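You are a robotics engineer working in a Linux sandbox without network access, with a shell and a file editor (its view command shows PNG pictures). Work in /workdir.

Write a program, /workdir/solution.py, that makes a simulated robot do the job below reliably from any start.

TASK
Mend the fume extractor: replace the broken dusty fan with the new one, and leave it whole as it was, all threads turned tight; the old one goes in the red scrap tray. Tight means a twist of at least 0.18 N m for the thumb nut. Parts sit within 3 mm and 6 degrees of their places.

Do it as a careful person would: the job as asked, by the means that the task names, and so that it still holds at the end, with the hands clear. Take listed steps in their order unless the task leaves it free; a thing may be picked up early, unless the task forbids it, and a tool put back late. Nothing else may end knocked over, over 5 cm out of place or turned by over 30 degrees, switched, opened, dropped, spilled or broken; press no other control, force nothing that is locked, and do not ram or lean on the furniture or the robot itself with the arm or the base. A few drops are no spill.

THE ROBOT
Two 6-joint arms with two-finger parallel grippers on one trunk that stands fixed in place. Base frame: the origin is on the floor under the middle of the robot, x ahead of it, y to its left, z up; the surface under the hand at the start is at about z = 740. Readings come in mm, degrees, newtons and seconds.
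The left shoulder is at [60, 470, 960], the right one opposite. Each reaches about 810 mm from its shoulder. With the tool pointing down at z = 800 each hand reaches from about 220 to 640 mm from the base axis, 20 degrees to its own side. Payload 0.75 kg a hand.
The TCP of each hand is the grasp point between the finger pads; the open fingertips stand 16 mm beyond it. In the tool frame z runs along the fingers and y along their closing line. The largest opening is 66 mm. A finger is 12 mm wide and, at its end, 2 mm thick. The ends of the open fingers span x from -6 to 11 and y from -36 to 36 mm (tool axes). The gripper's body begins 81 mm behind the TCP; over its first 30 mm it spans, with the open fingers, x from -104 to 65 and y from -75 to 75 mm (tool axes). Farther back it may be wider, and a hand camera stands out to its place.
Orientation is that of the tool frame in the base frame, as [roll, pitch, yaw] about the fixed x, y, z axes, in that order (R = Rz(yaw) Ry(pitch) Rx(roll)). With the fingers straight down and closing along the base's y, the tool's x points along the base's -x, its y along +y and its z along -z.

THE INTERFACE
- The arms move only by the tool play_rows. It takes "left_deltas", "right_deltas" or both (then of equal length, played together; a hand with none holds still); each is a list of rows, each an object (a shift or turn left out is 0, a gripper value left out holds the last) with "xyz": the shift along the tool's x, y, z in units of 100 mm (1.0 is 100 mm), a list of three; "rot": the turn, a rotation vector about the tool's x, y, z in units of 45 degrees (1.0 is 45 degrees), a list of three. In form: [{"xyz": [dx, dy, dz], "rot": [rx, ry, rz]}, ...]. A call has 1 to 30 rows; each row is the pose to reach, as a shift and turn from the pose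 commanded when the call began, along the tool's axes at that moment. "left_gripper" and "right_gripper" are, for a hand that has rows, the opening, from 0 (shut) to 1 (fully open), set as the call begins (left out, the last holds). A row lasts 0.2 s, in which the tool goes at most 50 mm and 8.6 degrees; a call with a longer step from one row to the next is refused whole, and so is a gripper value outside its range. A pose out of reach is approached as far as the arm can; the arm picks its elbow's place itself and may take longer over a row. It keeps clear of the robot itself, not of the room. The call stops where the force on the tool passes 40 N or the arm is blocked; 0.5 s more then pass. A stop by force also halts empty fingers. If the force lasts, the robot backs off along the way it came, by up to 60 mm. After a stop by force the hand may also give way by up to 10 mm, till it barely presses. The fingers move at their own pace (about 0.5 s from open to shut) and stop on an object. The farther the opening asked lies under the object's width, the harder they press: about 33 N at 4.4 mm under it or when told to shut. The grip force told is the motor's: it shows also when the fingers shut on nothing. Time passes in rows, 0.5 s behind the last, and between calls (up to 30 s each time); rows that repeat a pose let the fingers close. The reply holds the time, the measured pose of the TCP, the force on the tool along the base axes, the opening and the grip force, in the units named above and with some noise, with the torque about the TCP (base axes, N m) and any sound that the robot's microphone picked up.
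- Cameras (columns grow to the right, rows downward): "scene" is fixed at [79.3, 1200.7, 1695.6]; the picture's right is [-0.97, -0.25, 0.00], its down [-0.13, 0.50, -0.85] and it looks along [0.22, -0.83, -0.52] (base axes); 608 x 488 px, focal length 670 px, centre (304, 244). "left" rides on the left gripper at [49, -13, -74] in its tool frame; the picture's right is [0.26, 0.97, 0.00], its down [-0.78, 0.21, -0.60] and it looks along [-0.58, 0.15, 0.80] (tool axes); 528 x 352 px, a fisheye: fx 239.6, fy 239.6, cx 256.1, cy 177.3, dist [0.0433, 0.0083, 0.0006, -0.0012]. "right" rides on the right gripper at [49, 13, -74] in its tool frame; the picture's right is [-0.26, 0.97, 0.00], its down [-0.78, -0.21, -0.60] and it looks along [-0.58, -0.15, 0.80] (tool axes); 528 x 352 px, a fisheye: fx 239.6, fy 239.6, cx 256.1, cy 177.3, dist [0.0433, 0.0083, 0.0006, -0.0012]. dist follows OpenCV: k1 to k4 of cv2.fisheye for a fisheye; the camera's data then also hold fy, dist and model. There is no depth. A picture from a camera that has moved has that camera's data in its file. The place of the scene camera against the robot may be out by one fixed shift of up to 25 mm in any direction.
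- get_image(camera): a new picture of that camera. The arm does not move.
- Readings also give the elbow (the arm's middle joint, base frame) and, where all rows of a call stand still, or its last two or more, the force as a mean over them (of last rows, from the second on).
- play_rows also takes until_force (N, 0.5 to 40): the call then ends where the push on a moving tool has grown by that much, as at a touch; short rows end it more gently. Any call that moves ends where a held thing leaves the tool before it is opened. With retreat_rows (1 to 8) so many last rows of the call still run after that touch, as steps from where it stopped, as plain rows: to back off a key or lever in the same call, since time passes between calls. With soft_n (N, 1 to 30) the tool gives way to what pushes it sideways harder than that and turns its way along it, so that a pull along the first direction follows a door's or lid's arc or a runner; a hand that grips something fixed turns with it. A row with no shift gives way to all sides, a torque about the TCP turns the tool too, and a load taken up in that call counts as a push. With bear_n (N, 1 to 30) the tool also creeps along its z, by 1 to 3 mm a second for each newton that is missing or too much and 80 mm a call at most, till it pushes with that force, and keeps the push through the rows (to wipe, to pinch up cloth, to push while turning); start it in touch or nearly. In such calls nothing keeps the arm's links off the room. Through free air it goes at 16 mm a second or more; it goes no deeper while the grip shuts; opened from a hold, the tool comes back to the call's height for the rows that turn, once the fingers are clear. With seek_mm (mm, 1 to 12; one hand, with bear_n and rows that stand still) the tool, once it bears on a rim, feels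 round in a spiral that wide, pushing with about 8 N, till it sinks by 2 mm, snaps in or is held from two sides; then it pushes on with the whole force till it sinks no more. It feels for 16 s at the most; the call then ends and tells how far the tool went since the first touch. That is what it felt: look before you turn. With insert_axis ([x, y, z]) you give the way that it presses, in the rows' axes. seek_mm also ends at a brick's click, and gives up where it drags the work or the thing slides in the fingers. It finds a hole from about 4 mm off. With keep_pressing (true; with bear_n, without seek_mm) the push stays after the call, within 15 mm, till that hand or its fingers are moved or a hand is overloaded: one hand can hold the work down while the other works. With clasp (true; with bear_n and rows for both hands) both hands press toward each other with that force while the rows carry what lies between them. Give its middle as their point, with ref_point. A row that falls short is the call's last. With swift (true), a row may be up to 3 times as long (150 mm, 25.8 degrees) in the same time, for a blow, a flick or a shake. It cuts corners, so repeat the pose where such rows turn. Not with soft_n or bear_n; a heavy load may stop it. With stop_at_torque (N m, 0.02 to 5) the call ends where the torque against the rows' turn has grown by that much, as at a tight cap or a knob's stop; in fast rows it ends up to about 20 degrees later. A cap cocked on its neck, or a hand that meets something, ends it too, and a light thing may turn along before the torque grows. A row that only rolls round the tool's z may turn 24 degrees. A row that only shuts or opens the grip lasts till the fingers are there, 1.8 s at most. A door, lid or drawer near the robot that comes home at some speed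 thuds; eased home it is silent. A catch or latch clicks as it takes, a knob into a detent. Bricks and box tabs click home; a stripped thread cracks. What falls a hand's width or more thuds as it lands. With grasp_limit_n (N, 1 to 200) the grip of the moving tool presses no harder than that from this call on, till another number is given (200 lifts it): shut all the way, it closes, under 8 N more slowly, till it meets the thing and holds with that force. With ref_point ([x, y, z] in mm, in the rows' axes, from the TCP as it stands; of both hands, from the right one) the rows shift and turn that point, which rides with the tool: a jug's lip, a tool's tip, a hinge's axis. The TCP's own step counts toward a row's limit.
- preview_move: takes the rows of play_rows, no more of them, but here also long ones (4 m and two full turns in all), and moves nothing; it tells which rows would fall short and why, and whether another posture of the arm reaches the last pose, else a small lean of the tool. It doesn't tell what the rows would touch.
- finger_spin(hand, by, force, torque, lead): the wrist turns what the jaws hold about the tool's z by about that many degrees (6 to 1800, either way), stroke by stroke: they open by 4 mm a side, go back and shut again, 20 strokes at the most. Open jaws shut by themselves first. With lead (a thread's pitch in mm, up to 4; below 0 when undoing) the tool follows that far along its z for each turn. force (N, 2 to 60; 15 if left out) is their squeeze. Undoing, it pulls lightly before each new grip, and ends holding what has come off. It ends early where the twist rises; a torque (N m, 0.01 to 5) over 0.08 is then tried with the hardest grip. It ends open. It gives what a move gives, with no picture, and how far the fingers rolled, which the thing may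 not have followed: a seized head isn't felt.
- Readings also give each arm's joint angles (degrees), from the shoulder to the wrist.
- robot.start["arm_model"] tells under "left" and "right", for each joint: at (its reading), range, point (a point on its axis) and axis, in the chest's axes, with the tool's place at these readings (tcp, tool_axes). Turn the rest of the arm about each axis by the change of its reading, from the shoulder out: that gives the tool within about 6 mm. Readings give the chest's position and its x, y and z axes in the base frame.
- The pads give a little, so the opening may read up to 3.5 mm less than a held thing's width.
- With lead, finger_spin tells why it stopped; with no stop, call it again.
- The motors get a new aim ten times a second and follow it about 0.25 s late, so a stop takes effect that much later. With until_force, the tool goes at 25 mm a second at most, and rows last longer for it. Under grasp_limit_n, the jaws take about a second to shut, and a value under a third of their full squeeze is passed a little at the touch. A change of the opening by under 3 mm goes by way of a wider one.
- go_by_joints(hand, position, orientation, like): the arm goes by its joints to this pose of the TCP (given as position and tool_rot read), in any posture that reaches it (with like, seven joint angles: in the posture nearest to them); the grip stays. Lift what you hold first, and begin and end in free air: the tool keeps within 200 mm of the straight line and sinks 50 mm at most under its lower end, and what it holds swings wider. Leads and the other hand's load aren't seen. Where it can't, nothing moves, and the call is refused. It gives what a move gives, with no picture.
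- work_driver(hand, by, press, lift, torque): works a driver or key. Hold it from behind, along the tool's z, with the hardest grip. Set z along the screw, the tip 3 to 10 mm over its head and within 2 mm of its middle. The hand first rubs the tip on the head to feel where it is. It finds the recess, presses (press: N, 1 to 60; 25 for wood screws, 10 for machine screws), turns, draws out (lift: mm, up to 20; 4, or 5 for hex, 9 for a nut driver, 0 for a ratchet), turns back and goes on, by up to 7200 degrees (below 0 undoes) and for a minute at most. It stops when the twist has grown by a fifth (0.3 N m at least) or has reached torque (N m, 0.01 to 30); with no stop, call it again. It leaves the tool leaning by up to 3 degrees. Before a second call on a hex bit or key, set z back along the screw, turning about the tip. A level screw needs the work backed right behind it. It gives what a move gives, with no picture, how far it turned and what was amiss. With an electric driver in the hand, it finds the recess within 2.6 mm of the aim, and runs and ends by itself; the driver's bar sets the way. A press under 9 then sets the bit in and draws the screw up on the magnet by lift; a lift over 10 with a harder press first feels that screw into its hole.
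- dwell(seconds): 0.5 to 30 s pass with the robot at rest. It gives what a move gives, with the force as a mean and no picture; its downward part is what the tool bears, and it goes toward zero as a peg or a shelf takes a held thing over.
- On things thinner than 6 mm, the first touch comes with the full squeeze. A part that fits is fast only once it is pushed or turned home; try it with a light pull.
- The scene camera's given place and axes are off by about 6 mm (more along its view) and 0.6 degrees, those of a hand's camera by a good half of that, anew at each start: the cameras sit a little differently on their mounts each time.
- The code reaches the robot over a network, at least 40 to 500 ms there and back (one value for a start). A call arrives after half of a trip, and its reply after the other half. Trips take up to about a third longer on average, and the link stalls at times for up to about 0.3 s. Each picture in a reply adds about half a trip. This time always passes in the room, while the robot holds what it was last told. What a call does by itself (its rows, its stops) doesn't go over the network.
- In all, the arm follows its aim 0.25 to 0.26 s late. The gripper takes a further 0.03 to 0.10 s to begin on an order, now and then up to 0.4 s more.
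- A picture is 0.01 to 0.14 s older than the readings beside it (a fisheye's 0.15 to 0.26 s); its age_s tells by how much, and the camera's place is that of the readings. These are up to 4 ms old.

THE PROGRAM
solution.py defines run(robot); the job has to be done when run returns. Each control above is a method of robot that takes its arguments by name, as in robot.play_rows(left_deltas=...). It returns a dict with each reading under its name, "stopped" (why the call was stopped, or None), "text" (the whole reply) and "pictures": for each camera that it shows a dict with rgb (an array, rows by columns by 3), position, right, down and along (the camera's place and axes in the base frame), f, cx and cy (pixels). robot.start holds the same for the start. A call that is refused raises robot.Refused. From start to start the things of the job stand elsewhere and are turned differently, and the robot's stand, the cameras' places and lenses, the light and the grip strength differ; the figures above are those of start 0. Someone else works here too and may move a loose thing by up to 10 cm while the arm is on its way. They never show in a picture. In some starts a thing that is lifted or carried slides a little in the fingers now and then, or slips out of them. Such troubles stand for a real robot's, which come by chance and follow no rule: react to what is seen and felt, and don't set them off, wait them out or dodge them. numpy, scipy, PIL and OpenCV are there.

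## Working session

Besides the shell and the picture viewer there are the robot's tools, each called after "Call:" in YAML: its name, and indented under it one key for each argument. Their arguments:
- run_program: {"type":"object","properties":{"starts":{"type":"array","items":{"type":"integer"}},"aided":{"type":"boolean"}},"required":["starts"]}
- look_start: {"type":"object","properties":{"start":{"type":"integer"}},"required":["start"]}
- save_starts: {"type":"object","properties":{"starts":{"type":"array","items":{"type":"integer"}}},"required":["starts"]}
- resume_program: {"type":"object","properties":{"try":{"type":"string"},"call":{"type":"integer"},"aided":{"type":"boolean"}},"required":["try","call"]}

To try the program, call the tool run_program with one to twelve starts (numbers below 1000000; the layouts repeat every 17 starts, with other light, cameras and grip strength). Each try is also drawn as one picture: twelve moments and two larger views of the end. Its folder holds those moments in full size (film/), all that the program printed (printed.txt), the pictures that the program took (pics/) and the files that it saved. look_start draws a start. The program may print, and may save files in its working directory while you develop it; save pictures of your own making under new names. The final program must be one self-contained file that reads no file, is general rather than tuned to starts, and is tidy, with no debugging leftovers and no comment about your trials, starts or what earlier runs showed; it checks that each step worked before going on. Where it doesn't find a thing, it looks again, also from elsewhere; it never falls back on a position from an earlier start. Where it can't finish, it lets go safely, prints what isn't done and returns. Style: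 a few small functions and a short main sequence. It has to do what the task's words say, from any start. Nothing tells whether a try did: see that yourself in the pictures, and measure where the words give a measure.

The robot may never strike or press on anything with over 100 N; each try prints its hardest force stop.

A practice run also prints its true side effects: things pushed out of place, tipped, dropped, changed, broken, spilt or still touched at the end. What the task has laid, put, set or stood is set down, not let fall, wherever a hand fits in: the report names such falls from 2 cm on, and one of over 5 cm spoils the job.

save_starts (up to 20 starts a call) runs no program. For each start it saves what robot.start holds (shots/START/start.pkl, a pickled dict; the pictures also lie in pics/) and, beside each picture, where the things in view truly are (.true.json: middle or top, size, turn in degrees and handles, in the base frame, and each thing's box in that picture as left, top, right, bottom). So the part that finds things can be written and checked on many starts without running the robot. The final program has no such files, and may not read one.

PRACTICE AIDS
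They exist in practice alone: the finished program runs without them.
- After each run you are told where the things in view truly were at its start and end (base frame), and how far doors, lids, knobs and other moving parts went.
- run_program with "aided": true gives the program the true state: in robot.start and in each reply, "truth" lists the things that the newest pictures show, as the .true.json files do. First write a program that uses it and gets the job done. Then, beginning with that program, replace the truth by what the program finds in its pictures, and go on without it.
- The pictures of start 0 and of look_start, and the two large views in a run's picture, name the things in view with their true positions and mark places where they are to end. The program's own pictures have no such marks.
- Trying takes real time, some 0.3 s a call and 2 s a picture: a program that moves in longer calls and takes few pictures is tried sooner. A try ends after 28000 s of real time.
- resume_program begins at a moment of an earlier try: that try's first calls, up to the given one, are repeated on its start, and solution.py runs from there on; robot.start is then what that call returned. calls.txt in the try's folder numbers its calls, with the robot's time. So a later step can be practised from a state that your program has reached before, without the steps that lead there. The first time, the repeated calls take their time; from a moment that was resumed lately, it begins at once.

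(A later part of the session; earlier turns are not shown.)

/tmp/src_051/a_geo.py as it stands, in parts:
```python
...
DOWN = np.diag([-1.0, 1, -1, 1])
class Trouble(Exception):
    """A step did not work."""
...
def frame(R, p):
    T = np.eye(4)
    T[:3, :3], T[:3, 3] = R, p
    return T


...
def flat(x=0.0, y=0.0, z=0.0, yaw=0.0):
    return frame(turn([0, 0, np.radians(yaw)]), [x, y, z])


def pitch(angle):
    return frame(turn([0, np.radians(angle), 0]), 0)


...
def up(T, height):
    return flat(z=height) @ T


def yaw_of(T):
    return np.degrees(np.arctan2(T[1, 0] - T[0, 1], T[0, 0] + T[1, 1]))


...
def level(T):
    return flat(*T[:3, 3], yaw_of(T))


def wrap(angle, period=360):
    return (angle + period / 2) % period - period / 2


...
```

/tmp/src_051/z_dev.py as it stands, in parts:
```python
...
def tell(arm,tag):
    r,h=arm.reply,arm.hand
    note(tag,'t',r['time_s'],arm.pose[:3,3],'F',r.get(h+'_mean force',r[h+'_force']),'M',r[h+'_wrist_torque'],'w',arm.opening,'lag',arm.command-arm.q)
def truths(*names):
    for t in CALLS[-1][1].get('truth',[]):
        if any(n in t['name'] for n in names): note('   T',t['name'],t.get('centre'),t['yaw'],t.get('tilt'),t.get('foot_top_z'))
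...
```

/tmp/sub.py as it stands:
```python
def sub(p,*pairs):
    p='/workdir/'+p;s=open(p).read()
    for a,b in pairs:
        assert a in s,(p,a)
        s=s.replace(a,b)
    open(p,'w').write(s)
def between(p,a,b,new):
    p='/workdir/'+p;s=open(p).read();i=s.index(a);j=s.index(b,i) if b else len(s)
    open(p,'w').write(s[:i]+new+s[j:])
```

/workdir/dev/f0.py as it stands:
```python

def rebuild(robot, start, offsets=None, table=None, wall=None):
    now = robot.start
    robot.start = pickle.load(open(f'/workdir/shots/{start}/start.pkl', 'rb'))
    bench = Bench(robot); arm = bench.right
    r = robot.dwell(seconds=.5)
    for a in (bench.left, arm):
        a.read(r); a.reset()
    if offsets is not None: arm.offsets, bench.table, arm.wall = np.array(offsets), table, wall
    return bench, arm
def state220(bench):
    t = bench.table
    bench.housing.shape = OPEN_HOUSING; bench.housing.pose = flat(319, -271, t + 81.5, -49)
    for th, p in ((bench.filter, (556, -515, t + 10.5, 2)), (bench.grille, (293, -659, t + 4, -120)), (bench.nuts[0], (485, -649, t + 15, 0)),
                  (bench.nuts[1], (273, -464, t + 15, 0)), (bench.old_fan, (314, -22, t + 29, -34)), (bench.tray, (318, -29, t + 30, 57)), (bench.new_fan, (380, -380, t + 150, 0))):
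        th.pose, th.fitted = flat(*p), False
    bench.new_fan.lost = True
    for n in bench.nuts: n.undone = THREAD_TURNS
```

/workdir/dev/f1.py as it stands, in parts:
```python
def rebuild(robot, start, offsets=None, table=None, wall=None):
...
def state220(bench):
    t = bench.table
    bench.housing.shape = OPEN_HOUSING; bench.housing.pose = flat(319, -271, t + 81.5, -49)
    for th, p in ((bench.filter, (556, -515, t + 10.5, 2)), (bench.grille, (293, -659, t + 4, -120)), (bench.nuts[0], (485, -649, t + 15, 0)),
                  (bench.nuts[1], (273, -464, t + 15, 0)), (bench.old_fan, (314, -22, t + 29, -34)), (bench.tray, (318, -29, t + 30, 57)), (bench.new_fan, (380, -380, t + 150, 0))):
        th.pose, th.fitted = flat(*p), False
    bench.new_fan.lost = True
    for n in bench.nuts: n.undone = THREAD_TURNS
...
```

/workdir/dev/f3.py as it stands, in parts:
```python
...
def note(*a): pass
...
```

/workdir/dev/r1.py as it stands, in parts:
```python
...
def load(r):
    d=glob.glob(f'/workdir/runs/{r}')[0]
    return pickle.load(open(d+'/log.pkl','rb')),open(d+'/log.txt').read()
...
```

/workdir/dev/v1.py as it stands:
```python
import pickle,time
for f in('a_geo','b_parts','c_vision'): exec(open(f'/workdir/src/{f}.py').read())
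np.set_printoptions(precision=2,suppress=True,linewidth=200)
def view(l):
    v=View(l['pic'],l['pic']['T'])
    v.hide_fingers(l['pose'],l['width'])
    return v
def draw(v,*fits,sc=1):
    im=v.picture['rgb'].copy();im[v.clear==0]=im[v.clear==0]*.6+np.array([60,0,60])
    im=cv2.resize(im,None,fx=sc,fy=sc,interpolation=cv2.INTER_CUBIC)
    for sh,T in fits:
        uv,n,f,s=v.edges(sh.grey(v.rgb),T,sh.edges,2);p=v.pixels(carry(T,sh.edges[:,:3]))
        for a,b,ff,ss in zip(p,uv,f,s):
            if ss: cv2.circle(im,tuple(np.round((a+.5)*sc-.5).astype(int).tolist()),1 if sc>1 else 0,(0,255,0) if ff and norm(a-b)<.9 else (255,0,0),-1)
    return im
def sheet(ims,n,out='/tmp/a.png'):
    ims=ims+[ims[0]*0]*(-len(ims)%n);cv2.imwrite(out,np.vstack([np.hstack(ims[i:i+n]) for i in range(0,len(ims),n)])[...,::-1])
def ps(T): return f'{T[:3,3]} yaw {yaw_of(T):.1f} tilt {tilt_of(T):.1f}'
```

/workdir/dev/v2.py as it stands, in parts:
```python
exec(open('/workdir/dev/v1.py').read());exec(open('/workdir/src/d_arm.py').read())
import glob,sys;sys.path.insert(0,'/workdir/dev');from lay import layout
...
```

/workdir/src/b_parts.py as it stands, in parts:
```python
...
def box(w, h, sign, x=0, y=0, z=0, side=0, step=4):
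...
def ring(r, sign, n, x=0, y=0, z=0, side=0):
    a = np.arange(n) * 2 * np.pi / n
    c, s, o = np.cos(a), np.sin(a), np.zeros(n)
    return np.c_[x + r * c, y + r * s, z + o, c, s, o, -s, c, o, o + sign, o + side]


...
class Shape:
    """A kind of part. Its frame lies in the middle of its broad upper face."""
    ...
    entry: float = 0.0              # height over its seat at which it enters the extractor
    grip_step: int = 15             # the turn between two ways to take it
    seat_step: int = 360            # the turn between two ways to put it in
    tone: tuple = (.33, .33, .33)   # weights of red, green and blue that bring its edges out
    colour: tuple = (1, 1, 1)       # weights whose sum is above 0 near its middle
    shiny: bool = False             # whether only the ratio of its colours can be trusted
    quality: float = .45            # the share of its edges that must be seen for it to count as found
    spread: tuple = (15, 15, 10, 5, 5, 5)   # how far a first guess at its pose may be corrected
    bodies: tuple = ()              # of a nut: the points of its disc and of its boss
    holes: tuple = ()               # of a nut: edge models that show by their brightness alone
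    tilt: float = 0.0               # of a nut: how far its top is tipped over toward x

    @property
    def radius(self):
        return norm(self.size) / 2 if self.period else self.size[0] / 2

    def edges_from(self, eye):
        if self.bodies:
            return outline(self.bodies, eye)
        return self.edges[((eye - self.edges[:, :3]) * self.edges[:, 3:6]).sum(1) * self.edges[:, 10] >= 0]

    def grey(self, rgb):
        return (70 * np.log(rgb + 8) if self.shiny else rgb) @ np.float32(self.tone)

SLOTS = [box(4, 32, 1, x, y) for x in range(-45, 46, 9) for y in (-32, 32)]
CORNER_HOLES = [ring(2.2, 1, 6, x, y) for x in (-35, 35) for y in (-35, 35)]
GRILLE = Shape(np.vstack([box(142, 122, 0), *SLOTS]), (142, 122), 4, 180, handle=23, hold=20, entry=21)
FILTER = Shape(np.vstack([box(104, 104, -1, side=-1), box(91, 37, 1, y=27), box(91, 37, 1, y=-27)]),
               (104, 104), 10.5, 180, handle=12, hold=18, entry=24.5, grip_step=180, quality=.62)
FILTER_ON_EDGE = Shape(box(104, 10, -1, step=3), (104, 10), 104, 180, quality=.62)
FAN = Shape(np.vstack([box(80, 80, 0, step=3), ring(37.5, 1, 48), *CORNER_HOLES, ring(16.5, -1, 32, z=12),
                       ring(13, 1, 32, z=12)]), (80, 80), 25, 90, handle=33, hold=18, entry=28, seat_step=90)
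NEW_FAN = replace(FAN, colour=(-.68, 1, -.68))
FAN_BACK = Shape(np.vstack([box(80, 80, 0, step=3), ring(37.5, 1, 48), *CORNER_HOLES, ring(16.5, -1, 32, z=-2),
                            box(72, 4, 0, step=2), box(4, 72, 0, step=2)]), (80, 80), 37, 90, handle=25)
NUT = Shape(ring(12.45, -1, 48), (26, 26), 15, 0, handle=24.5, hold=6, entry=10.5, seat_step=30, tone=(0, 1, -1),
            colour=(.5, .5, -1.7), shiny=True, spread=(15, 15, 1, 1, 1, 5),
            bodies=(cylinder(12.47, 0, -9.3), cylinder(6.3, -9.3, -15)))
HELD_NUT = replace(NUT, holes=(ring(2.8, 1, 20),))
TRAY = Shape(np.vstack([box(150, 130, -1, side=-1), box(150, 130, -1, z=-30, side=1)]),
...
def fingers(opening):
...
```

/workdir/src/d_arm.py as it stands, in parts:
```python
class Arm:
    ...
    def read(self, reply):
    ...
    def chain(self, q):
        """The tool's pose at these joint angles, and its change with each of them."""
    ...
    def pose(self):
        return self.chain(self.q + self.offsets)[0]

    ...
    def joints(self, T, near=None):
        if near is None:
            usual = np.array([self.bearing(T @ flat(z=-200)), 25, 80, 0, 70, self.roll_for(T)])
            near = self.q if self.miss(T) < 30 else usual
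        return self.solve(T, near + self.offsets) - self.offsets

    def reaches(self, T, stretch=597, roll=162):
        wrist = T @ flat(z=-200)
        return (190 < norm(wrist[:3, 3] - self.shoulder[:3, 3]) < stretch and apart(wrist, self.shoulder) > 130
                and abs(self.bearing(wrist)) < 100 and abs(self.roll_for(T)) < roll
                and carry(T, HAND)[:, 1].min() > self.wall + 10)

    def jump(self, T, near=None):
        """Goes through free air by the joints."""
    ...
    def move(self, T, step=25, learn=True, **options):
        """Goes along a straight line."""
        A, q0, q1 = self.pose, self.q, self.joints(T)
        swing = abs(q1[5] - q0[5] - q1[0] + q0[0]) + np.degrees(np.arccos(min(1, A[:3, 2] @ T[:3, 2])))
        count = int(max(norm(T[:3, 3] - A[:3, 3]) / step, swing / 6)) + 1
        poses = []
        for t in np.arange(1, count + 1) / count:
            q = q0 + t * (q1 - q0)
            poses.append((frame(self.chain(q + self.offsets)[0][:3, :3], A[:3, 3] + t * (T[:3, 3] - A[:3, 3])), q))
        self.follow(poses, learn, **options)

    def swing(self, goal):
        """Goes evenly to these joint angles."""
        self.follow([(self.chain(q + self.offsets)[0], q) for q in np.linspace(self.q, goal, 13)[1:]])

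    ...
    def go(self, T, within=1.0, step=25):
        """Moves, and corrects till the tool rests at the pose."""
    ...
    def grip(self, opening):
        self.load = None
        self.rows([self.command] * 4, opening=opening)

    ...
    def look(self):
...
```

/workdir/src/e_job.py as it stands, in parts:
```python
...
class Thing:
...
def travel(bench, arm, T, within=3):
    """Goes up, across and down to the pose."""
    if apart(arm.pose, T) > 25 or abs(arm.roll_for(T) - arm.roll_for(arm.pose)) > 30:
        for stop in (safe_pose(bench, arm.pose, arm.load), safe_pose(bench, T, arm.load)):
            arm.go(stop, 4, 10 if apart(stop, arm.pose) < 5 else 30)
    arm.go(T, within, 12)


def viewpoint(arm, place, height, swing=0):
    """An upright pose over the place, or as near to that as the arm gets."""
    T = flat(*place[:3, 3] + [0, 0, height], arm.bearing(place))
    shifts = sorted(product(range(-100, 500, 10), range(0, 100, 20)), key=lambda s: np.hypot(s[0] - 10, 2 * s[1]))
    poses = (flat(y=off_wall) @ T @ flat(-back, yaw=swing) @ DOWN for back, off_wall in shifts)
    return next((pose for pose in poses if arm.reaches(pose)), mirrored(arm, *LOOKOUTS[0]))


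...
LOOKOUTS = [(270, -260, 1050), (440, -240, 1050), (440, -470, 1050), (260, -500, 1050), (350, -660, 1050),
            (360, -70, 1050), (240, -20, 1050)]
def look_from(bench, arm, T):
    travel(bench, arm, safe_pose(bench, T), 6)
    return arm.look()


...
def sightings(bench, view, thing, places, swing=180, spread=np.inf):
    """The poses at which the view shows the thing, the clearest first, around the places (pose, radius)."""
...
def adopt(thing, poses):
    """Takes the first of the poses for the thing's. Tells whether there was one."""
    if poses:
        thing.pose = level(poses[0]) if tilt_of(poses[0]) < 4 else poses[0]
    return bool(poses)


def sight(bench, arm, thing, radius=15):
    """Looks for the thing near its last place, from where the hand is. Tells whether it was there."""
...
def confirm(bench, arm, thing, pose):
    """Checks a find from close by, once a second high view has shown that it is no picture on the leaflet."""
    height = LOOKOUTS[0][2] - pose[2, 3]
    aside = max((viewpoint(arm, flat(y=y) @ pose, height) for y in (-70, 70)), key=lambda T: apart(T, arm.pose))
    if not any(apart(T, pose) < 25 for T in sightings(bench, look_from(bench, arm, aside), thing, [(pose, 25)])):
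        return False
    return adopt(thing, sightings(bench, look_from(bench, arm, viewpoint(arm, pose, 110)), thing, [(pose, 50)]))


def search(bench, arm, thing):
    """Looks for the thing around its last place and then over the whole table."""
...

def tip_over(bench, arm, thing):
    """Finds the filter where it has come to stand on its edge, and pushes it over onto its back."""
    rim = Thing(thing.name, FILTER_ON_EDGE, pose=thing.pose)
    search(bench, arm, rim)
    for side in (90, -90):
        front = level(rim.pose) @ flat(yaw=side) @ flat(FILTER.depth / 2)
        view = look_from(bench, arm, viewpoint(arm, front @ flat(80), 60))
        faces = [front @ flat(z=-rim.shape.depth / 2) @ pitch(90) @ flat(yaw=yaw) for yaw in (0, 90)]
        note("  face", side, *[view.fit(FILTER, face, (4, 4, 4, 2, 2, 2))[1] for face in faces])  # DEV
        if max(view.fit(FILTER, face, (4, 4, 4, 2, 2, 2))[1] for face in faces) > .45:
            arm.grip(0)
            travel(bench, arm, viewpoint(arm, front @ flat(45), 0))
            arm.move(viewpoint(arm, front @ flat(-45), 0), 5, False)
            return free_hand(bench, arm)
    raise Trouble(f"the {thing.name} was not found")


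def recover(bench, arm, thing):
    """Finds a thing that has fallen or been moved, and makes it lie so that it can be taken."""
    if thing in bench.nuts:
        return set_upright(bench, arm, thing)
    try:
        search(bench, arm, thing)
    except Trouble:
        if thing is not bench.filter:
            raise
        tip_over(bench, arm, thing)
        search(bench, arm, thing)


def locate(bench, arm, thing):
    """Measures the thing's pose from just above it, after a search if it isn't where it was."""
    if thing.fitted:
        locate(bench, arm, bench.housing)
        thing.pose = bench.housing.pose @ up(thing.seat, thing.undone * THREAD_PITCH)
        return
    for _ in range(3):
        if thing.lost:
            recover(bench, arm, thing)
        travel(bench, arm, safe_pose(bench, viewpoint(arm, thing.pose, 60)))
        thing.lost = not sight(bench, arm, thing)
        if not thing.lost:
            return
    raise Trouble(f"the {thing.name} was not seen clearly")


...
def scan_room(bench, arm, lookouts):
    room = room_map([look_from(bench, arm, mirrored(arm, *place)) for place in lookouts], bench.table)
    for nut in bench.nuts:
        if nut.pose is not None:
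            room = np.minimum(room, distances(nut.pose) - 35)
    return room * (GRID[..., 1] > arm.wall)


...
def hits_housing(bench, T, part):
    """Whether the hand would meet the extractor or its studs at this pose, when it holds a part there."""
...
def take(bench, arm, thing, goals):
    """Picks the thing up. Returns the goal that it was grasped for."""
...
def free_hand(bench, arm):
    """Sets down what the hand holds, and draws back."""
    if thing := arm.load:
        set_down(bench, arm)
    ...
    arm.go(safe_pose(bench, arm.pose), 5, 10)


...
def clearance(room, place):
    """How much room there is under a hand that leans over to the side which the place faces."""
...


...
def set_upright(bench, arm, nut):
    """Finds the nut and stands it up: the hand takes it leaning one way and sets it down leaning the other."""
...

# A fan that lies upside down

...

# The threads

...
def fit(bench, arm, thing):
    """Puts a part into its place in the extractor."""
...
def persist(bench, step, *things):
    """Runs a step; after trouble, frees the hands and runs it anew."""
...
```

View /tmp/a.png

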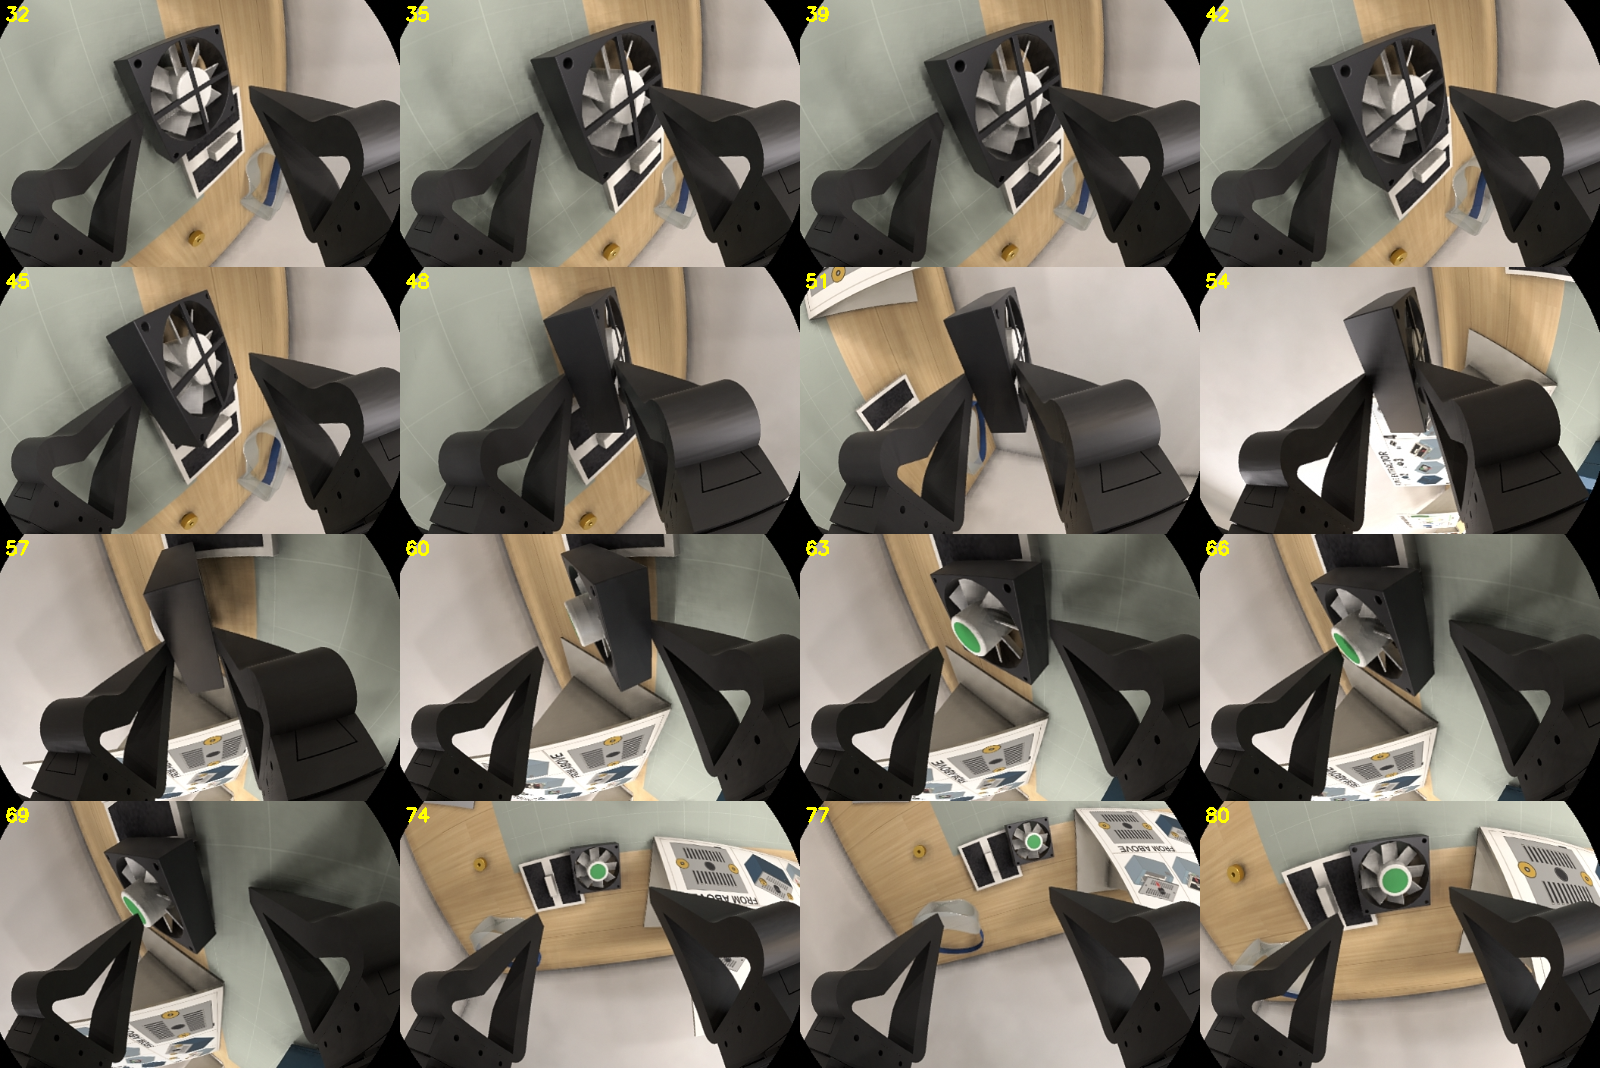

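View /workdir/runs/055_start220/film.png

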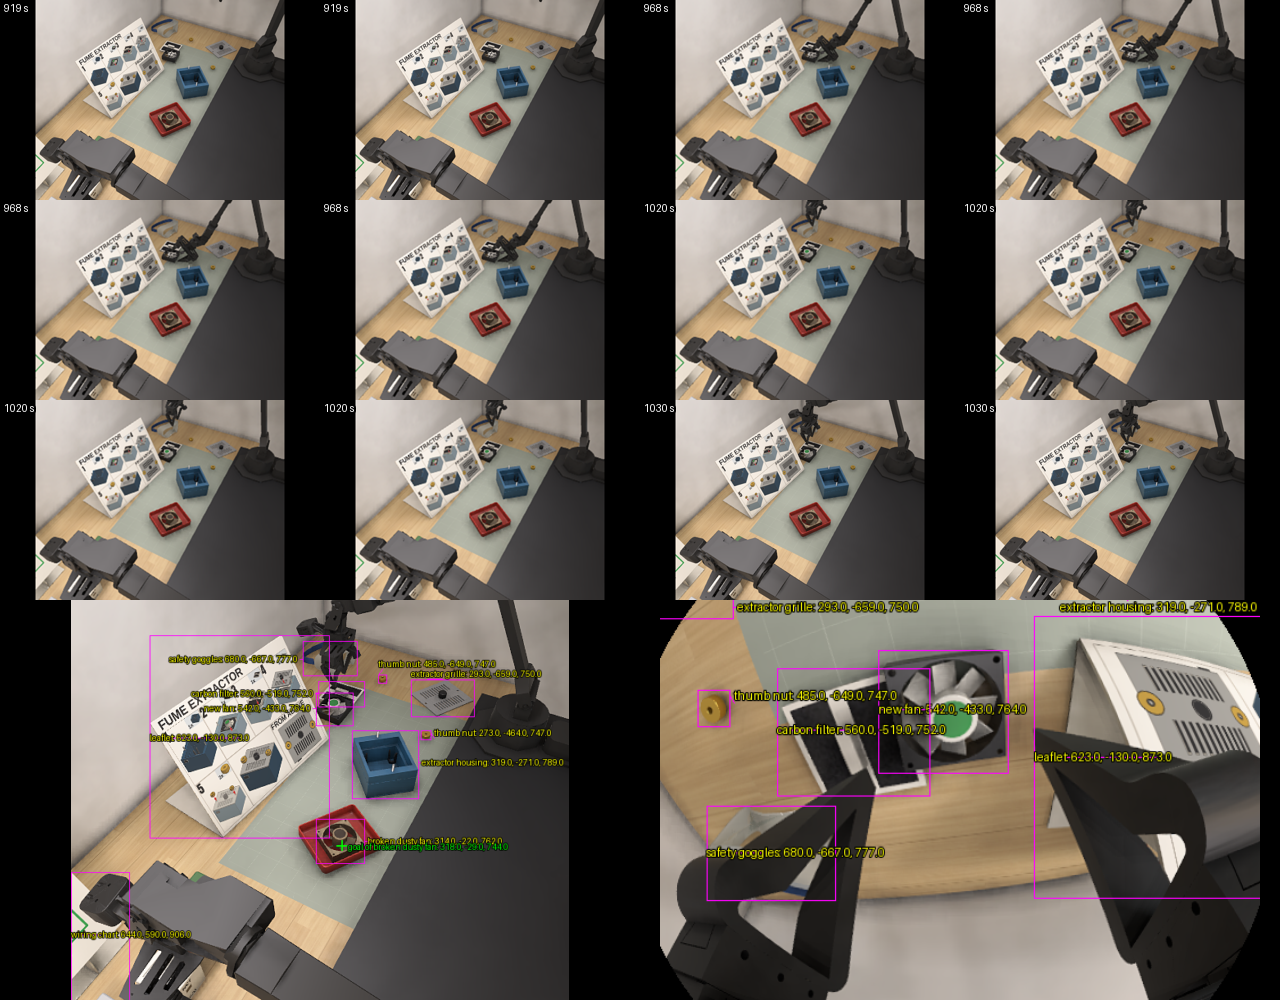

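```bash
cd /workdir; cat > dev/f4.py <<'E'
exec(open('/workdir/dev/v1.py').read())
import re,glob,os
from multiprocessing import Pool
def one(d):
    if not os.path.exists(d+'/log.pkl'): return []
    L={l['call']:l for l in pickle.load(open(d+'/log.pkl','rb'))};out=[]
    for m in re.finditer(r'\[(\d+)\]\s+see (\w+) fan \[([^\]]+)\] (-?\d+) (\d+) ([\d.]+);',open(d+'/log.txt').read()):
        c=int(m[1]);p=[float(x) for x in m[3].split()]
        if c not in L or float(m[6])<.45: continue
        v=view(L[c]);T=flat(*p,int(m[4]));dist=norm(v.pose[:3,3]-T[:3,3])
        if dist>260: continue
        q=[v.fit(s,T,s.spread,(4,3,2,2))[1] for s in (FAN,FAN_BACK)]
        out.append((d[-12:],c,m[2],round(dist),round(p[2]),*np.round(q,2).tolist()))
    return out
ds=[d for r in ('043','044','046','055') for d in sorted(glob.glob(f'/workdir/runs/{r}*'))]
R=sum(Pool(4).map(one,ds),[])
for k in('old','new'):
    a=np.array([r[5:] for r in R if r[2]==k]);print(k,len(a),np.percentile(a,[0,5,50,95,100],axis=0).T)
for r in sorted(R,key=lambda r:r[5]-r[6])[:16]: print(r)
E
timeout 400 python3 dev/f4.py
```

```text
old 53 [[0.63 0.73 0.84 0.95 0.98]
 [0.29 0.32 0.44 0.52 0.54]]
new 60 [[0.48 0.59 0.75 0.84 0.86]
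 [0.31 0.35 0.43 0.5  0.8 ]]
('055_start220', 12, 'new', 203, 777, 0.54, 0.8)
('055_start220', 32, 'new', 133, 776, 0.59, 0.71)
('046_start189', 39, 'new', 195, 772, 0.49, 0.34)
('046_start189', 435, 'new', 191, 772, 0.48, 0.31)
('046_start191', 483, 'new', 139, 765, 0.61, 0.42)
('046_start191', 39, 'new', 196, 765, 0.69, 0.46)
('046_start191', 473, 'new', 196, 765, 0.68, 0.45)
('046_start191', 447, 'new', 196, 766, 0.67, 0.42)
('046_start111', 527, 'new', 142, 764, 0.65, 0.39)
('046_start191', 475, 'new', 195, 766, 0.7, 0.43)
('046_start111', 516, 'new', 199, 765, 0.7, 0.42)
('046_start185', 470, 'new', 146, 765, 0.71, 0.43)
('046_start193', 39, 'new', 197, 766, 0.77, 0.49)
('046_start111', 39, 'new', 199, 765, 0.69, 0.4)
('046_start110', 442, 'new', 196, 765, 0.75, 0.46)
('046_start110', 453, 'new', 131, 765, 0.74, 0.45)
```

```bash
cd /workdir; python3 - <<'E'
exec(open('/tmp/sub.py').read())
between('src/b_parts.py','FILTER = Shape(','NUT = Shape(','''FILTER_ON_EDGE = Shape(box(104, 10, -1, step=3), (104, 10), 104, 180, quality=.62)
FILTER = Shape(np.vstack([box(104, 104, -1, side=-1), box(91, 37, 1, y=27), box(91, 37, 1, y=-27)]), (104, 104), 10.5,
               180, handle=12, hold=18, entry=24.5, grip_step=180, quality=.62, rests=(FILTER_ON_EDGE,))
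FAN_ON_EDGE = Shape(np.vstack([box(80, 25, 0, step=3), box(80, 25, 1, z=-80, side=1)]), (80, 25), 80, 180, quality=.55)
FAN_BACK = Shape(np.vstack([*FAN_FRAME, ring(16.5, -1, 32, z=-2), box(72, 4, 0, step=2), box(4, 72, 0, step=2)]),
                 (80, 80), 37, 90, quality=.58)
FAN = Shape(np.vstack([*FAN_FRAME, ring(16.5, -1, 32, z=12), ring(13, 1, 32, z=12)]), (80, 80), 25, 90,
            handle=33, hold=18, entry=28, seat_step=90, rests=(FAN_ON_EDGE, FAN_BACK))
NEW_FAN = replace(FAN, colour=(-.68, 1, -.68))
''')
sub('src/b_parts.py',('CORNER_HOLES = [ring(2.2, 1, 6, x, y) for x in (-35, 35) for y in (-35, 35)]',
 'FAN_FRAME = [box(80, 80, 0, step=3), ring(37.5, 1, 48), *(ring(2.2, 1, 6, x, y) for x in (-35, 35) for y in (-35, 35))]'),
('''    bodies: tuple = ()  ''','''    rests: tuple = ()               # its shapes when it has fallen on its edge or upside down
    bodies: tuple = ()  '''))
sub('src/e_job.py',('''    return adopt(thing, sightings(bench, look_from(bench, arm, viewpoint(arm, pose, 110)), thing, [(pose, 50)]))
''','''    view = look_from(bench, arm, viewpoint(arm, pose, 110))
    poses = sightings(bench, view, thing, [(pose, 50)])
    if poses and FAN_BACK in thing.shape.rests:     # A fan's frame looks the same from behind.
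        front, back = (view.fit(side, poses[0], FAN.spread, (4, 3, 2, 2))[1] for side in (FAN, FAN_BACK))
        note("  front", front, back)  # DEV
        return front > back and adopt(thing, poses)
    return adopt(thing, poses)
'''))
between('src/e_job.py','def tip_over(','def locate(','''def recover(bench, arm, thing):
    """Finds a thing that has fallen or been moved, and makes it lie so that it can be taken."""
    if thing in bench.nuts:
        return set_upright(bench, arm, thing)
    for rest in thing.shape.rests:
        with suppress(Trouble):
            return search(bench, arm, thing)
        with suppress(Trouble):
            fallen = Thing(thing.name, rest, pose=thing.pose)
            search(bench, arm, fallen)
            thing.pose = turn_over(bench, arm, fallen) if rest is FAN_BACK else tip_over(bench, arm, fallen, thing.shape)
    search(bench, arm, thing)


''')
between('src/e_job.py','# A fan that lies upside down','# The threads','''# A part that stands on its edge or lies upside down

def tip_over(bench, arm, rim, shape):
    """Pushes a part that stands on its edge over onto its back. Returns the place where it stood."""
    def likeness(front):
        view = look_from(bench, arm, viewpoint(arm, front @ flat(80), 60))
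        faces = [front @ flat(z=-rim.shape.depth / 2) @ pitch(90) @ flat(yaw=yaw) for yaw in (0, 90)]
        note("  face", front, *[view.fit(shape, face, (4, 4, 4, 2, 2, 2))[1] for face in faces])  # DEV
        return max(view.fit(shape, face, (4, 4, 4, 2, 2, 2))[1] for face in faces)

    fronts = [level(rim.pose) @ flat(yaw=side) @ flat(shape.depth / 2) for side in (90, -90)]
    quality, front = max(((likeness(front), front) for front in fronts), key=lambda option: option[0])
    if quality < .45:
        raise Trouble(f"the {rim.name} was not found")
    arm.grip(0)
    travel(bench, arm, viewpoint(arm, front @ flat(45), 0))
    arm.move(viewpoint(arm, front @ flat(-45), 0), 5, False)
    free_hand(bench, arm)
    return front


def scoop_pose(side, rise, roll=90, back=0):
    """The open hand, leaning over the side, with its lower finger under the edge of a fan tipped up by rise."""
    return side @ flat(back - 40) @ pitch(-rise) @ flat(80) @ pitch(rise + 45) @ flat(-33, 0, 4, roll) @ DOWN


def leaning_joints(arm, T):
    """Of the two sets of joint angles for the pose, that with the forearm rolled less."""
    q = arm.joints(T)
    return wrap(q + [0, 0, 0, 180, -2 * q[4], 180] if abs(wrap(q[3])) > 90 else q)


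def lifted(arm, q):
    """The joint angles with the wrist drawn up and back, but bent as before."""
    T = arm.pose_at(q)
    return np.r_[arm.joints(flat(*-60 * T[:2, 2], 120) @ T, q)[:3], q[3:]]


def open_side(bench, arm, fan):
    """The place under the fan, facing that side of it over which the hand can best lean."""
    def serves(side):
        return all(abs(leaning_joints(arm, T)[5]) < 165 and arm.reaches(T, roll=180) and not hits_housing(bench, T, side)
                   for T in (scoop_pose(side, rise, roll) for rise in (11, 31) for roll in (90, -90)))

    room = scan_room(bench, arm, LOOKOUTS[:6])
    sides = [up(level(fan.pose), -FAN_BACK.depth) @ flat(yaw=yaw) for yaw in range(0, 360, 90)]
    note("sides", *[(round(yaw_of(s)), serves(s), clearance(room, s @ flat(75))) for s in sides])  # DEV
    if sides := list(filter(serves, sides)):
        return max(sides, key=lambda side: clearance(room, side @ flat(75)))
    raise Trouble(f"the {fan.name} is out of reach")


def scoop_up(arm, side):
    """Slips the lower finger under the fan's edge, raises it and shuts the fingers. Tells whether they hold it."""
    arm.go(scoop_pose(side, 11, back=15), 1.5, 5)
    for rise in (11, 20, 31):
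        arm.move(scoop_pose(side, rise, back=-3), 3, False, until_force=15)
        tell(arm, "scoop"); arm.look(); truths("fan")  # DEV
    arm.grip(0)
    tell(arm, "shut"); arm.look(); truths("fan")  # DEV
    return abs(arm.opening - FAN.depth) < 5


def lay_down(arm, side, roll):
    """Opens the fingers and lets the fan's edge down on the lower one."""
    arm.grip(66)
    for rise, back in ((20, 0), (11, 0), (11, 20)):
        arm.move(scoop_pose(side, rise, roll, back), 3, False, until_force=15)
        tell(arm, "lay"); arm.look(); truths("fan")  # DEV
    arm.move(up(arm.pose, 30), 5)


def turn_over(bench, arm, fan):
    """Takes the fan by its edge and lays it back with the wrist rolled half round. Returns the place under it."""
    side = open_side(bench, arm, fan)
    hover, seen = leaning_joints(arm, up(scoop_pose(side, 11, back=15), 30)), level(fan.pose)
    arm.grip(66)
    arm.jump(arm.pose_at(lifted(arm, hover)), lifted(arm, hover))
    try:
        arm.swing(hover)
        if not sight(bench, arm, fan):
            raise Trouble(f"the {fan.name} is not where it was")
        side = level(fan.pose) @ inv(seen) @ side
        if held := scoop_up(arm, side):
            low, half = arm.q, [0, 0, 0, 0, 0, -180 * np.sign(arm.q[5])]
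            for q in (lifted(arm, low), lifted(arm, low) + half, low + half):
                arm.swing(q)
                tell(arm, "swung"); arm.look(); truths("fan")  # DEV
        lay_down(arm, side, -90 if held else 90)
    finally:
        arm.swing(lifted(arm, arm.q))
        arm.jump(viewpoint(arm, side, 250))
    return side


''')
sub('src/d_arm.py',('''    @property
    def pose(self):
        return self.chain(self.q + self.offsets)[0]
''','''    def pose_at(self, q):
        return self.chain(q + self.offsets)[0]

    @property
    def pose(self):
        return self.pose_at(self.q)
'''),('frame(self.chain(q + self.offsets)[0][:3, :3], A','frame(self.pose_at(q)[:3, :3], A'),('[(self.chain(q + self.offsets)[0], q) for q in np.linspace','[(self.pose_at(q), q) for q in np.linspace'))
E
cat dev/f0.py > dev/f1.py; cat >> dev/f1.py <<'E'
def trial(robot):
    bench, arm = rebuild(robot, 220, [.128,-.066,-.23,-.211,-.174,.531], 739.9, -832.); state220(bench)
    def attempt(f, *a):
        try: f(bench, arm, *a)
        except Trouble as t: note('TROUBLE', t); print('trouble', t)
        print(COUNT); arm.look(); truths('fan')
    fan = bench.new_fan
    fan.shape = FAN_BACK; search(bench, arm, fan); back = Thing(fan.name, FAN_BACK, pose=fan.pose); fan.shape = NEW_FAN
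    side = open_side(bench, arm, back)
    hover, seen = leaning_joints(arm, up(scoop_pose(side, 11, back=15), 30)), level(fan.pose)
    arm.grip(66); arm.jump(arm.pose_at(lifted(arm, hover)), lifted(arm, hover)); arm.swing(hover)
    fan.pose = flat(380, -380, 900)
    sight(bench, arm, back); side = level(back.pose) @ inv(seen) @ side
    print(scoop_up(arm, side), COUNT)
    arm.swing(lifted(arm, arm.q))
    T = flat(410, -500, bench.table + 88, 70) @ DOWN
    arm.jump(up(T, 120)); arm.go(up(T, 15), 2, 10); arm.move(up(T, -8), 3, False, until_force=6); arm.grip(50); arm.move(up(T, 100), 10)
    arm.look(); truths('fan'); print('stood', COUNT)
    attempt(recover, fan)
E
dev/mk.sh f1.py
```

```text
(no output)
```

Call:
resume_program:
  try: "052_start220"
  call: 556
  aided: true

```text
start 220: the program crashed; ended at 993 s after 52 calls; force stops 0; side effects: fx fan is still touched; picture: runs/056_start220/film.png
truly, at the start (base frame, mm): extractor housing middle [320.0, -270.0, 789.0], turned -48.0 degrees; new fan middle [400.0, -507.0, 758.0], turned -71.0 degrees; carbon filter middle [320.0, -270.0, 805.0], turned -48.0 degrees; extractor grille middle [320.0, -270.0, 828.0], turned -48.0 degrees; thumb nut middle [278.0, -224.0, 829.0], turned -48.0 degrees; thumb nut middle [361.0, -316.0, 829.0], turned -48.0 degrees; scrap top [318.0, -29.0, 744.0], turned 57.0 degrees; yellow plug middle [334.0, 410.0, 746.0], turned -90.0 degrees; wiring chart middle [644.0, 590.0, 906.0], turned -90.0 degrees; green plug middle [334.0, 296.0, 746.0], turned -90.0 degrees
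truly, at the end (base frame, mm): extractor housing middle [319.0, -271.0, 789.0], turned -49.0 degrees; new fan middle [552.0, -428.0, 962.0], turned -178.0 degrees; carbon filter middle [556.0, -515.0, 752.0], turned 2.0 degrees; extractor grille middle [293.0, -659.0, 750.0], turned -120.0 degrees; thumb nut middle [485.0, -649.0, 747.0], turned -123.0 degrees; thumb nut middle [273.0, -464.0, 747.0], turned -60.0 degrees; broken dusty fan middle [314.0, -22.0, 762.0], turned -34.0 degrees; scrap top [318.0, -29.0, 744.0], turned 57.0 degrees; yellow plug middle [334.0, 410.0, 746.0], turned -90.0 degrees; safety goggles middle [680.0, -667.0, 777.0], turned -105.0 degrees; green plug middle [334.0, 296.0, 746.0], turned -90.0 degrees; leaflet middle [623.0, -130.0, 873.0], turned -97.0 degrees; wiring chart middle [644.0, 590.0, 906.0], turned -90.0 degrees
True [50]
Traceback (most recent call last):
  File "solution.py", line 1526, in run
    try: (globals().get('trial') or _run)(tap)
         ~~~~~~~~~~~~~~~~~~~~~~~~~~~~~~~~^^^^^
  File "solution.py", line 1564, in trial
    arm.jump(up(T, 120)); arm.go(up(T, 15), 2, 10); arm.move(up(T, -8), 3, False, until_force=6); arm.grip(50); arm.move(up(T, 100), 10)
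    ~~~~~~~~^^^^^^^^^^^^
  File "solution.py", line 510, in jump
    self.read(self.robot.go_by_joints(
              ~~~~~~~~~~~~~~~~~~~~~~~^
  File "solution.py", line 1517, in call
    else: r=getattr(s.robot,name)(**kw)
            ~~~~~~~~~~~~~~~~~~~~~^^^^^^
Refused: it found no way there; nothing moved
```

```bash
cd /workdir; cat runs/056_start220/log.txt | grep -v 'broken dusty' | cut -c1-200
```

```text
[0] mount right [-1.    0.2   1.79] 0.86
[0] mount left [-6.22 -2.76  2.48] 0.99
[6]   see new fan [ 512.22 -429.23  783.38] 5 3 0.80; [ 512.2  -429.1   783.38] 5 3 0.76;
[9]   see new fan [ 515.46 -431.26  779.35] 5 2 0.72; [ 515.49 -431.3   779.41] 6 1 0.72;
[12]   see new fan [ 517.22 -430.07  776.85] 5 0 0.78; [ 516.88 -430.05  777.28] 5 0 0.74;
[30] sides (5, False, np.float64(0.0)) (95, True, np.float64(0.0)) (-175, True, np.float64(26.1310068623117)) (-85, True, np.float64(0.0))
[35]   see new fan [ 519.24 -428.58  776.3 ] 6 1 0.66; [ 518.86 -428.22  776.88] 5 1 0.65;
[39] scoop t 979.00 [ 504.69 -429.92  780.96] F [-3.0, 0.6, 1.1] M [0.02, -0.11, -0.04] w 66.00 lag [ 0.11 -0.09 -0.81  0.29  0.01 -0.24]
[41]    T new fan [523.0, -430.0, 759.0] -176.00 179 [740.0, 778.0]
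[42] scoop t 982.20 [ 507.28 -429.54  788.29] F [-0.2, -0.3, -4.0] M [0.03, -0.11, -0.03] w 66.00 lag [ 0.15 -2.12 -0.63  0.35  0.06 -0.37]
[44]    T new fan [525.0, -429.0, 761.0] -176.00 171 [735.0, 787.0]
[45] scoop t 985.60 [ 512.63 -428.87  802.76] F [-1.4, 1.2, -3.1] M [0.06, -0.07, -0.03] w 66.00 lag [ 0.16 -1.85 -0.88  0.33 -0.06 -0.38]
[47]    T new fan [530.0, -428.0, 767.0] -177.00 156 [729.0, 804.0]
[48] shut t 988.30 [ 515.11 -427.97  806.78] F [-0.92, -0.11, -1.79] M [-0.05, -0.08, 0.06] w 27.00 lag [-0.   -1.44 -0.57 -0.3  -0.39  0.3 ]
[50]    T new fan [545.0, -426.0, 774.0] -177.00 145 [733.0, 816.0]
[51] cpu 7.72
```

```bash
cd /workdir; python3 - <<'E'
exec(open('/tmp/sub.py').read())
sub('src/e_job.py',('for rise in (11, 20, 31):','for rise in (11, 21, 31, 41):'),('for rise in (11, 31) for roll','for rise in (11, 41) for roll'),
('for rise, back in ((20, 0), (11, 0), (11, 20)):','for rise, back in ((31, 0), (21, 0), (11, 0), (11, 20)):'))
sub('dev/f1.py',('arm.jump(up(T, 120)); arm.go','arm.go(up(T, 150), 4, 15); note("q", arm.q); arm.go'))
E
dev/mk.sh f1.py
```

```text
(no output)
```

Call:
resume_program:
  try: "052_start220"
  call: 556
  aided: true

```text
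start 220: the program ran to its end; ended at 1126 s after 126 calls; force stops 0; side effects: none; picture: runs/057_start220/film.png
truly, at the start (base frame, mm): extractor housing middle [320.0, -270.0, 789.0], turned -48.0 degrees; new fan middle [400.0, -507.0, 758.0], turned -71.0 degrees; carbon filter middle [320.0, -270.0, 805.0], turned -48.0 degrees; extractor grille middle [320.0, -270.0, 828.0], turned -48.0 degrees; thumb nut middle [278.0, -224.0, 829.0], turned -48.0 degrees; thumb nut middle [361.0, -316.0, 829.0], turned -48.0 degrees; scrap top [318.0, -29.0, 744.0], turned 57.0 degrees; yellow plug middle [334.0, 410.0, 746.0], turned -90.0 degrees; wiring chart middle [644.0, 590.0, 906.0], turned -90.0 degrees; green plug middle [334.0, 296.0, 746.0], turned -90.0 degrees
truly, at the end (base frame, mm): extractor housing middle [319.0, -271.0, 789.0], turned -49.0 degrees; new fan middle [315.0, -477.0, 767.0], turned 168.0 degrees; carbon filter middle [556.0, -515.0, 752.0], turned 2.0 degrees; extractor grille middle [293.0, -659.0, 750.0], turned -120.0 degrees; thumb nut middle [485.0, -649.0, 747.0], turned -123.0 degrees; thumb nut middle [271.0, -464.0, 748.0], turned -60.0 degrees; broken dusty fan middle [314.0, -22.0, 762.0], turned -34.0 degrees; scrap top [318.0, -29.0, 744.0], turned 57.0 degrees; yellow plug middle [334.0, 410.0, 746.0], turned -90.0 degrees; green plug middle [334.0, 296.0, 746.0], turned -90.0 degrees; safety goggles middle [680.0, -667.0, 777.0], turned -105.0 degrees; wiring chart middle [644.0, 590.0, 906.0], turned -90.0 degrees
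True [53]
stood [63]
[124]
```

```bash
cd /workdir; cat runs/057_start220/log.txt | grep -v 'broken dusty' | cut -c1-200
```

```text
[0] mount right [-1.    0.2   1.79] 0.86
[0] mount left [-6.22 -2.76  2.48] 0.99
[6]   see new fan [ 512.69 -429.43  782.77] 5 3 0.79; [ 512.84 -429.41  782.48] 5 3 0.77;
[9]   see new fan [ 515.7  -430.97  780.44] 5 2 0.72; [ 515.72 -430.98  780.38] 5 2 0.72;
[12]   see new fan [ 517.25 -430.32  776.62] 5 1 0.78; [ 517.08 -430.31  776.91] 5 0 0.77;
[30] sides (5, False, np.float64(0.0)) (95, True, np.float64(0.0)) (-175, True, np.float64(26.1310068623117)) (-85, True, np.float64(0.0))
[35]   see new fan [ 519.13 -428.64  776.27] 5 0 0.67; [ 518.58 -428.15  777.03] 5 1 0.67;
[39] scoop t 979.10 [ 503.61 -429.53  779.55] F [-3.7, -0.1, 1.9] M [0.0, -0.07, -0.01] w 65.70 lag [ 0.05 -0.05 -0.7   0.26 -0.21 -0.44]
[41]    T new fan [520.0, -430.0, 759.0] -176.00 180 [740.0, 777.0]
[42] scoop t 982.60 [ 507.08 -430.36  790.09] F [0.0, 0.7, -2.9] M [0.01, 0.09, 0.01] w 65.70 lag [-0.04 -1.96 -0.54  0.79 -0.34 -0.85]
[44]    T new fan [525.0, -429.0, 762.0] -176.00 167 [732.0, 791.0]
[45] scoop t 985.80 [ 512.85 -429.49  802.76] F [-0.5, -0.4, -2.8] M [-0.01, 0.07, 0.0] w 65.70 lag [ 0.19 -1.87 -0.51  0.37 -0.67 -0.42]
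[47]    T new fan [531.0, -428.0, 767.0] -176.00 155 [729.0, 805.0]
[48] scoop t 988.90 [ 520.   -427.9   813.12] F [-0.3, 0.1, -4.0] M [0.01, -0.09, 0.01] w 65.70 lag [ 0.14 -1.95 -0.78 -0.18 -0.21  0.23]
[50]    T new fan [536.0, -426.0, 771.0] -177.00 148 [730.0, 813.0]
[51] shut t 991.80 [ 520.79 -426.19  814.22] F [-0.53, -0.18, -0.72] M [-0.01, 0.0, -0.01] w 26.00 lag [ 0.07 -1.87 -0.62  1.17 -0.34 -0.93]
[53]    T new fan [547.0, -423.0, 777.0] -176.00 135 [732.0, 822.0]
[56] q [ -5.03   0.96 105.3    0.94  74.65 -76.04]
[58]   >> play_rows ["stopped in row 8 (right hand): the force on the tool changed by as much as was asked; the commanded pose now lies on the row's line, as far along as the tool got"]
[63]    T new fan [412.0, -504.0, 780.0] -16.00 90 [740.0, 820.0]
[66]   see new fan [ 318.59 -273.74  853.2 ] 0 3 0.17; [ 320.71 -268.72  773.76] 1 8 0.15;
[69]   see new fan [ 516.96 -469.66  753.48] 5 14 0.18; [ 319.  -271.   778.4] 0 0 0.00;
[72]   see new fan [ 515.9  -239.68  753.45] -9 3 0.25; [ 321.94 -265.61  779.  ] -3 1 0.19;
[75]   see new fan [ 334.85 -260.38  780.55] 3 8 0.17; [ 317.89 -270.22  847.88] -2 6 0.16;
[78]   see new fan [ 315.57 -275.63  852.15] -0 6 0.15; [ 318.   -268.11  775.28] 2 8 0.13;
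[81]   see new fan [ 424.83 -658.87  758.98] 2 10 0.16; [ 319.  -271.   778.4] 0 0 0.00;
[84]   see new fan [348.91 261.34 762.4 ] 3 5 0.28; [346.82 246.32 768.16] -0 12 0.27;
[88]   see new fan [ 316.39 -269.23  846.37] -1 5 0.26; [313.62 -20.52 760.56] -3 11 0.23;
[91]   see new fan [ 408.85 -502.93  818.27] 74 0 0.91; [357.83 -46.18 810.63] -40 5 0.68;
[94]   see new fan [ 401.42 -507.88  842.43] 73 2 0.79; [ 401.57 -508.01  842.59] 74 2 0.79;
[97]   see new fan [ 408.38 -502.16  818.85] 74 0 0.82; [ 408.38 -502.16  818.85] 74 0 0.82;
[100]   face [ 396.39 -498.63  818.85] yaw 163.6 tilt 0.0 0.53 0.52
[103]   face [ 420.37 -505.68  818.85] yaw -16.4 tilt 0.0 0.71 0.75
[112]   see new fan [ 479.95 -511.43  768.3 ] -15 4 0.10;
[115]   see new fan [ 509.74 -469.51  769.36] -16 7 0.16;
[118]   see new fan [ 316.32 -477.92  771.92] -12 13 0.78; [ 309.5  -476.79  775.63] -12 3 0.50;
[121]   see new fan [ 317.18 -477.88  773.16] -12 13 0.79; [ 317.19 -477.88  773.15] -12 13 0.79;
[124]   see new fan [ 318.47 -477.41  771.98] -11 13 0.80; [ 318.44 -477.39  772.03] -11 13 0.79;
[124]   front 0.80 0.48
[126]    T new fan [315.0, -477.0, 767.0] 168.00 13 [740.0, 793.0]
[126] cpu 42.11
```

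```bash
cd /workdir; python3 - <<'E'
exec(open('/tmp/sub.py').read())
sub('src/b_parts.py',('(80, 25), 80, 180, quality=.55)','(80, 25), 80, 180, quality=.62)'))
E
cat dev/f0.py > dev/f1.py; cat >> dev/f1.py <<'E'
def trial(robot):
    bench, arm = rebuild(robot, 220, [.128,-.066,-.23,-.211,-.174,.531], 739.9, -832.); state220(bench)
    old = bench.old_fan
    bench.new_fan.pose = flat(380, -380, 900)
    locate(bench, arm, old)
    take(bench, arm, old, [flat(400, -520, bench.table + 25, y) for y in range(0, 360, 90)])
    T = flat(420, -545, 960, -12) @ DOWN
    travel(bench, arm, T, 5)
    G = flat(420, -545, bench.table + 145, -12) @ pitch(-103) @ DOWN
    q = arm.joints(up(G, 80), np.array([-12, -20, 160, 0, -60, 0.]))
    note('drop', q)
    arm.swing(q); arm.swing(arm.joints(G, q)); arm.grip(66); arm.swing(q); arm.swing(arm.joints(T))
    arm.look(); truths('fan'); print('dropped', COUNT)
    old.lost, old.pose = True, flat(420, -545, 885)
    steps = [("put the old fan in the tray", scrap, old),
             *[(f"fit the {part.name}", fit, part) for part in (bench.new_fan, bench.filter, bench.grille)]]
    for name, *step in steps:
        note("STEP", name)
        try: persist(bench, *step)
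        except bench.failures as t: print('failed', name, t)
        print(name, COUNT); arm.look(); truths('fan')
E
dev/mk.sh f1.py
```

```text
(no output)
```

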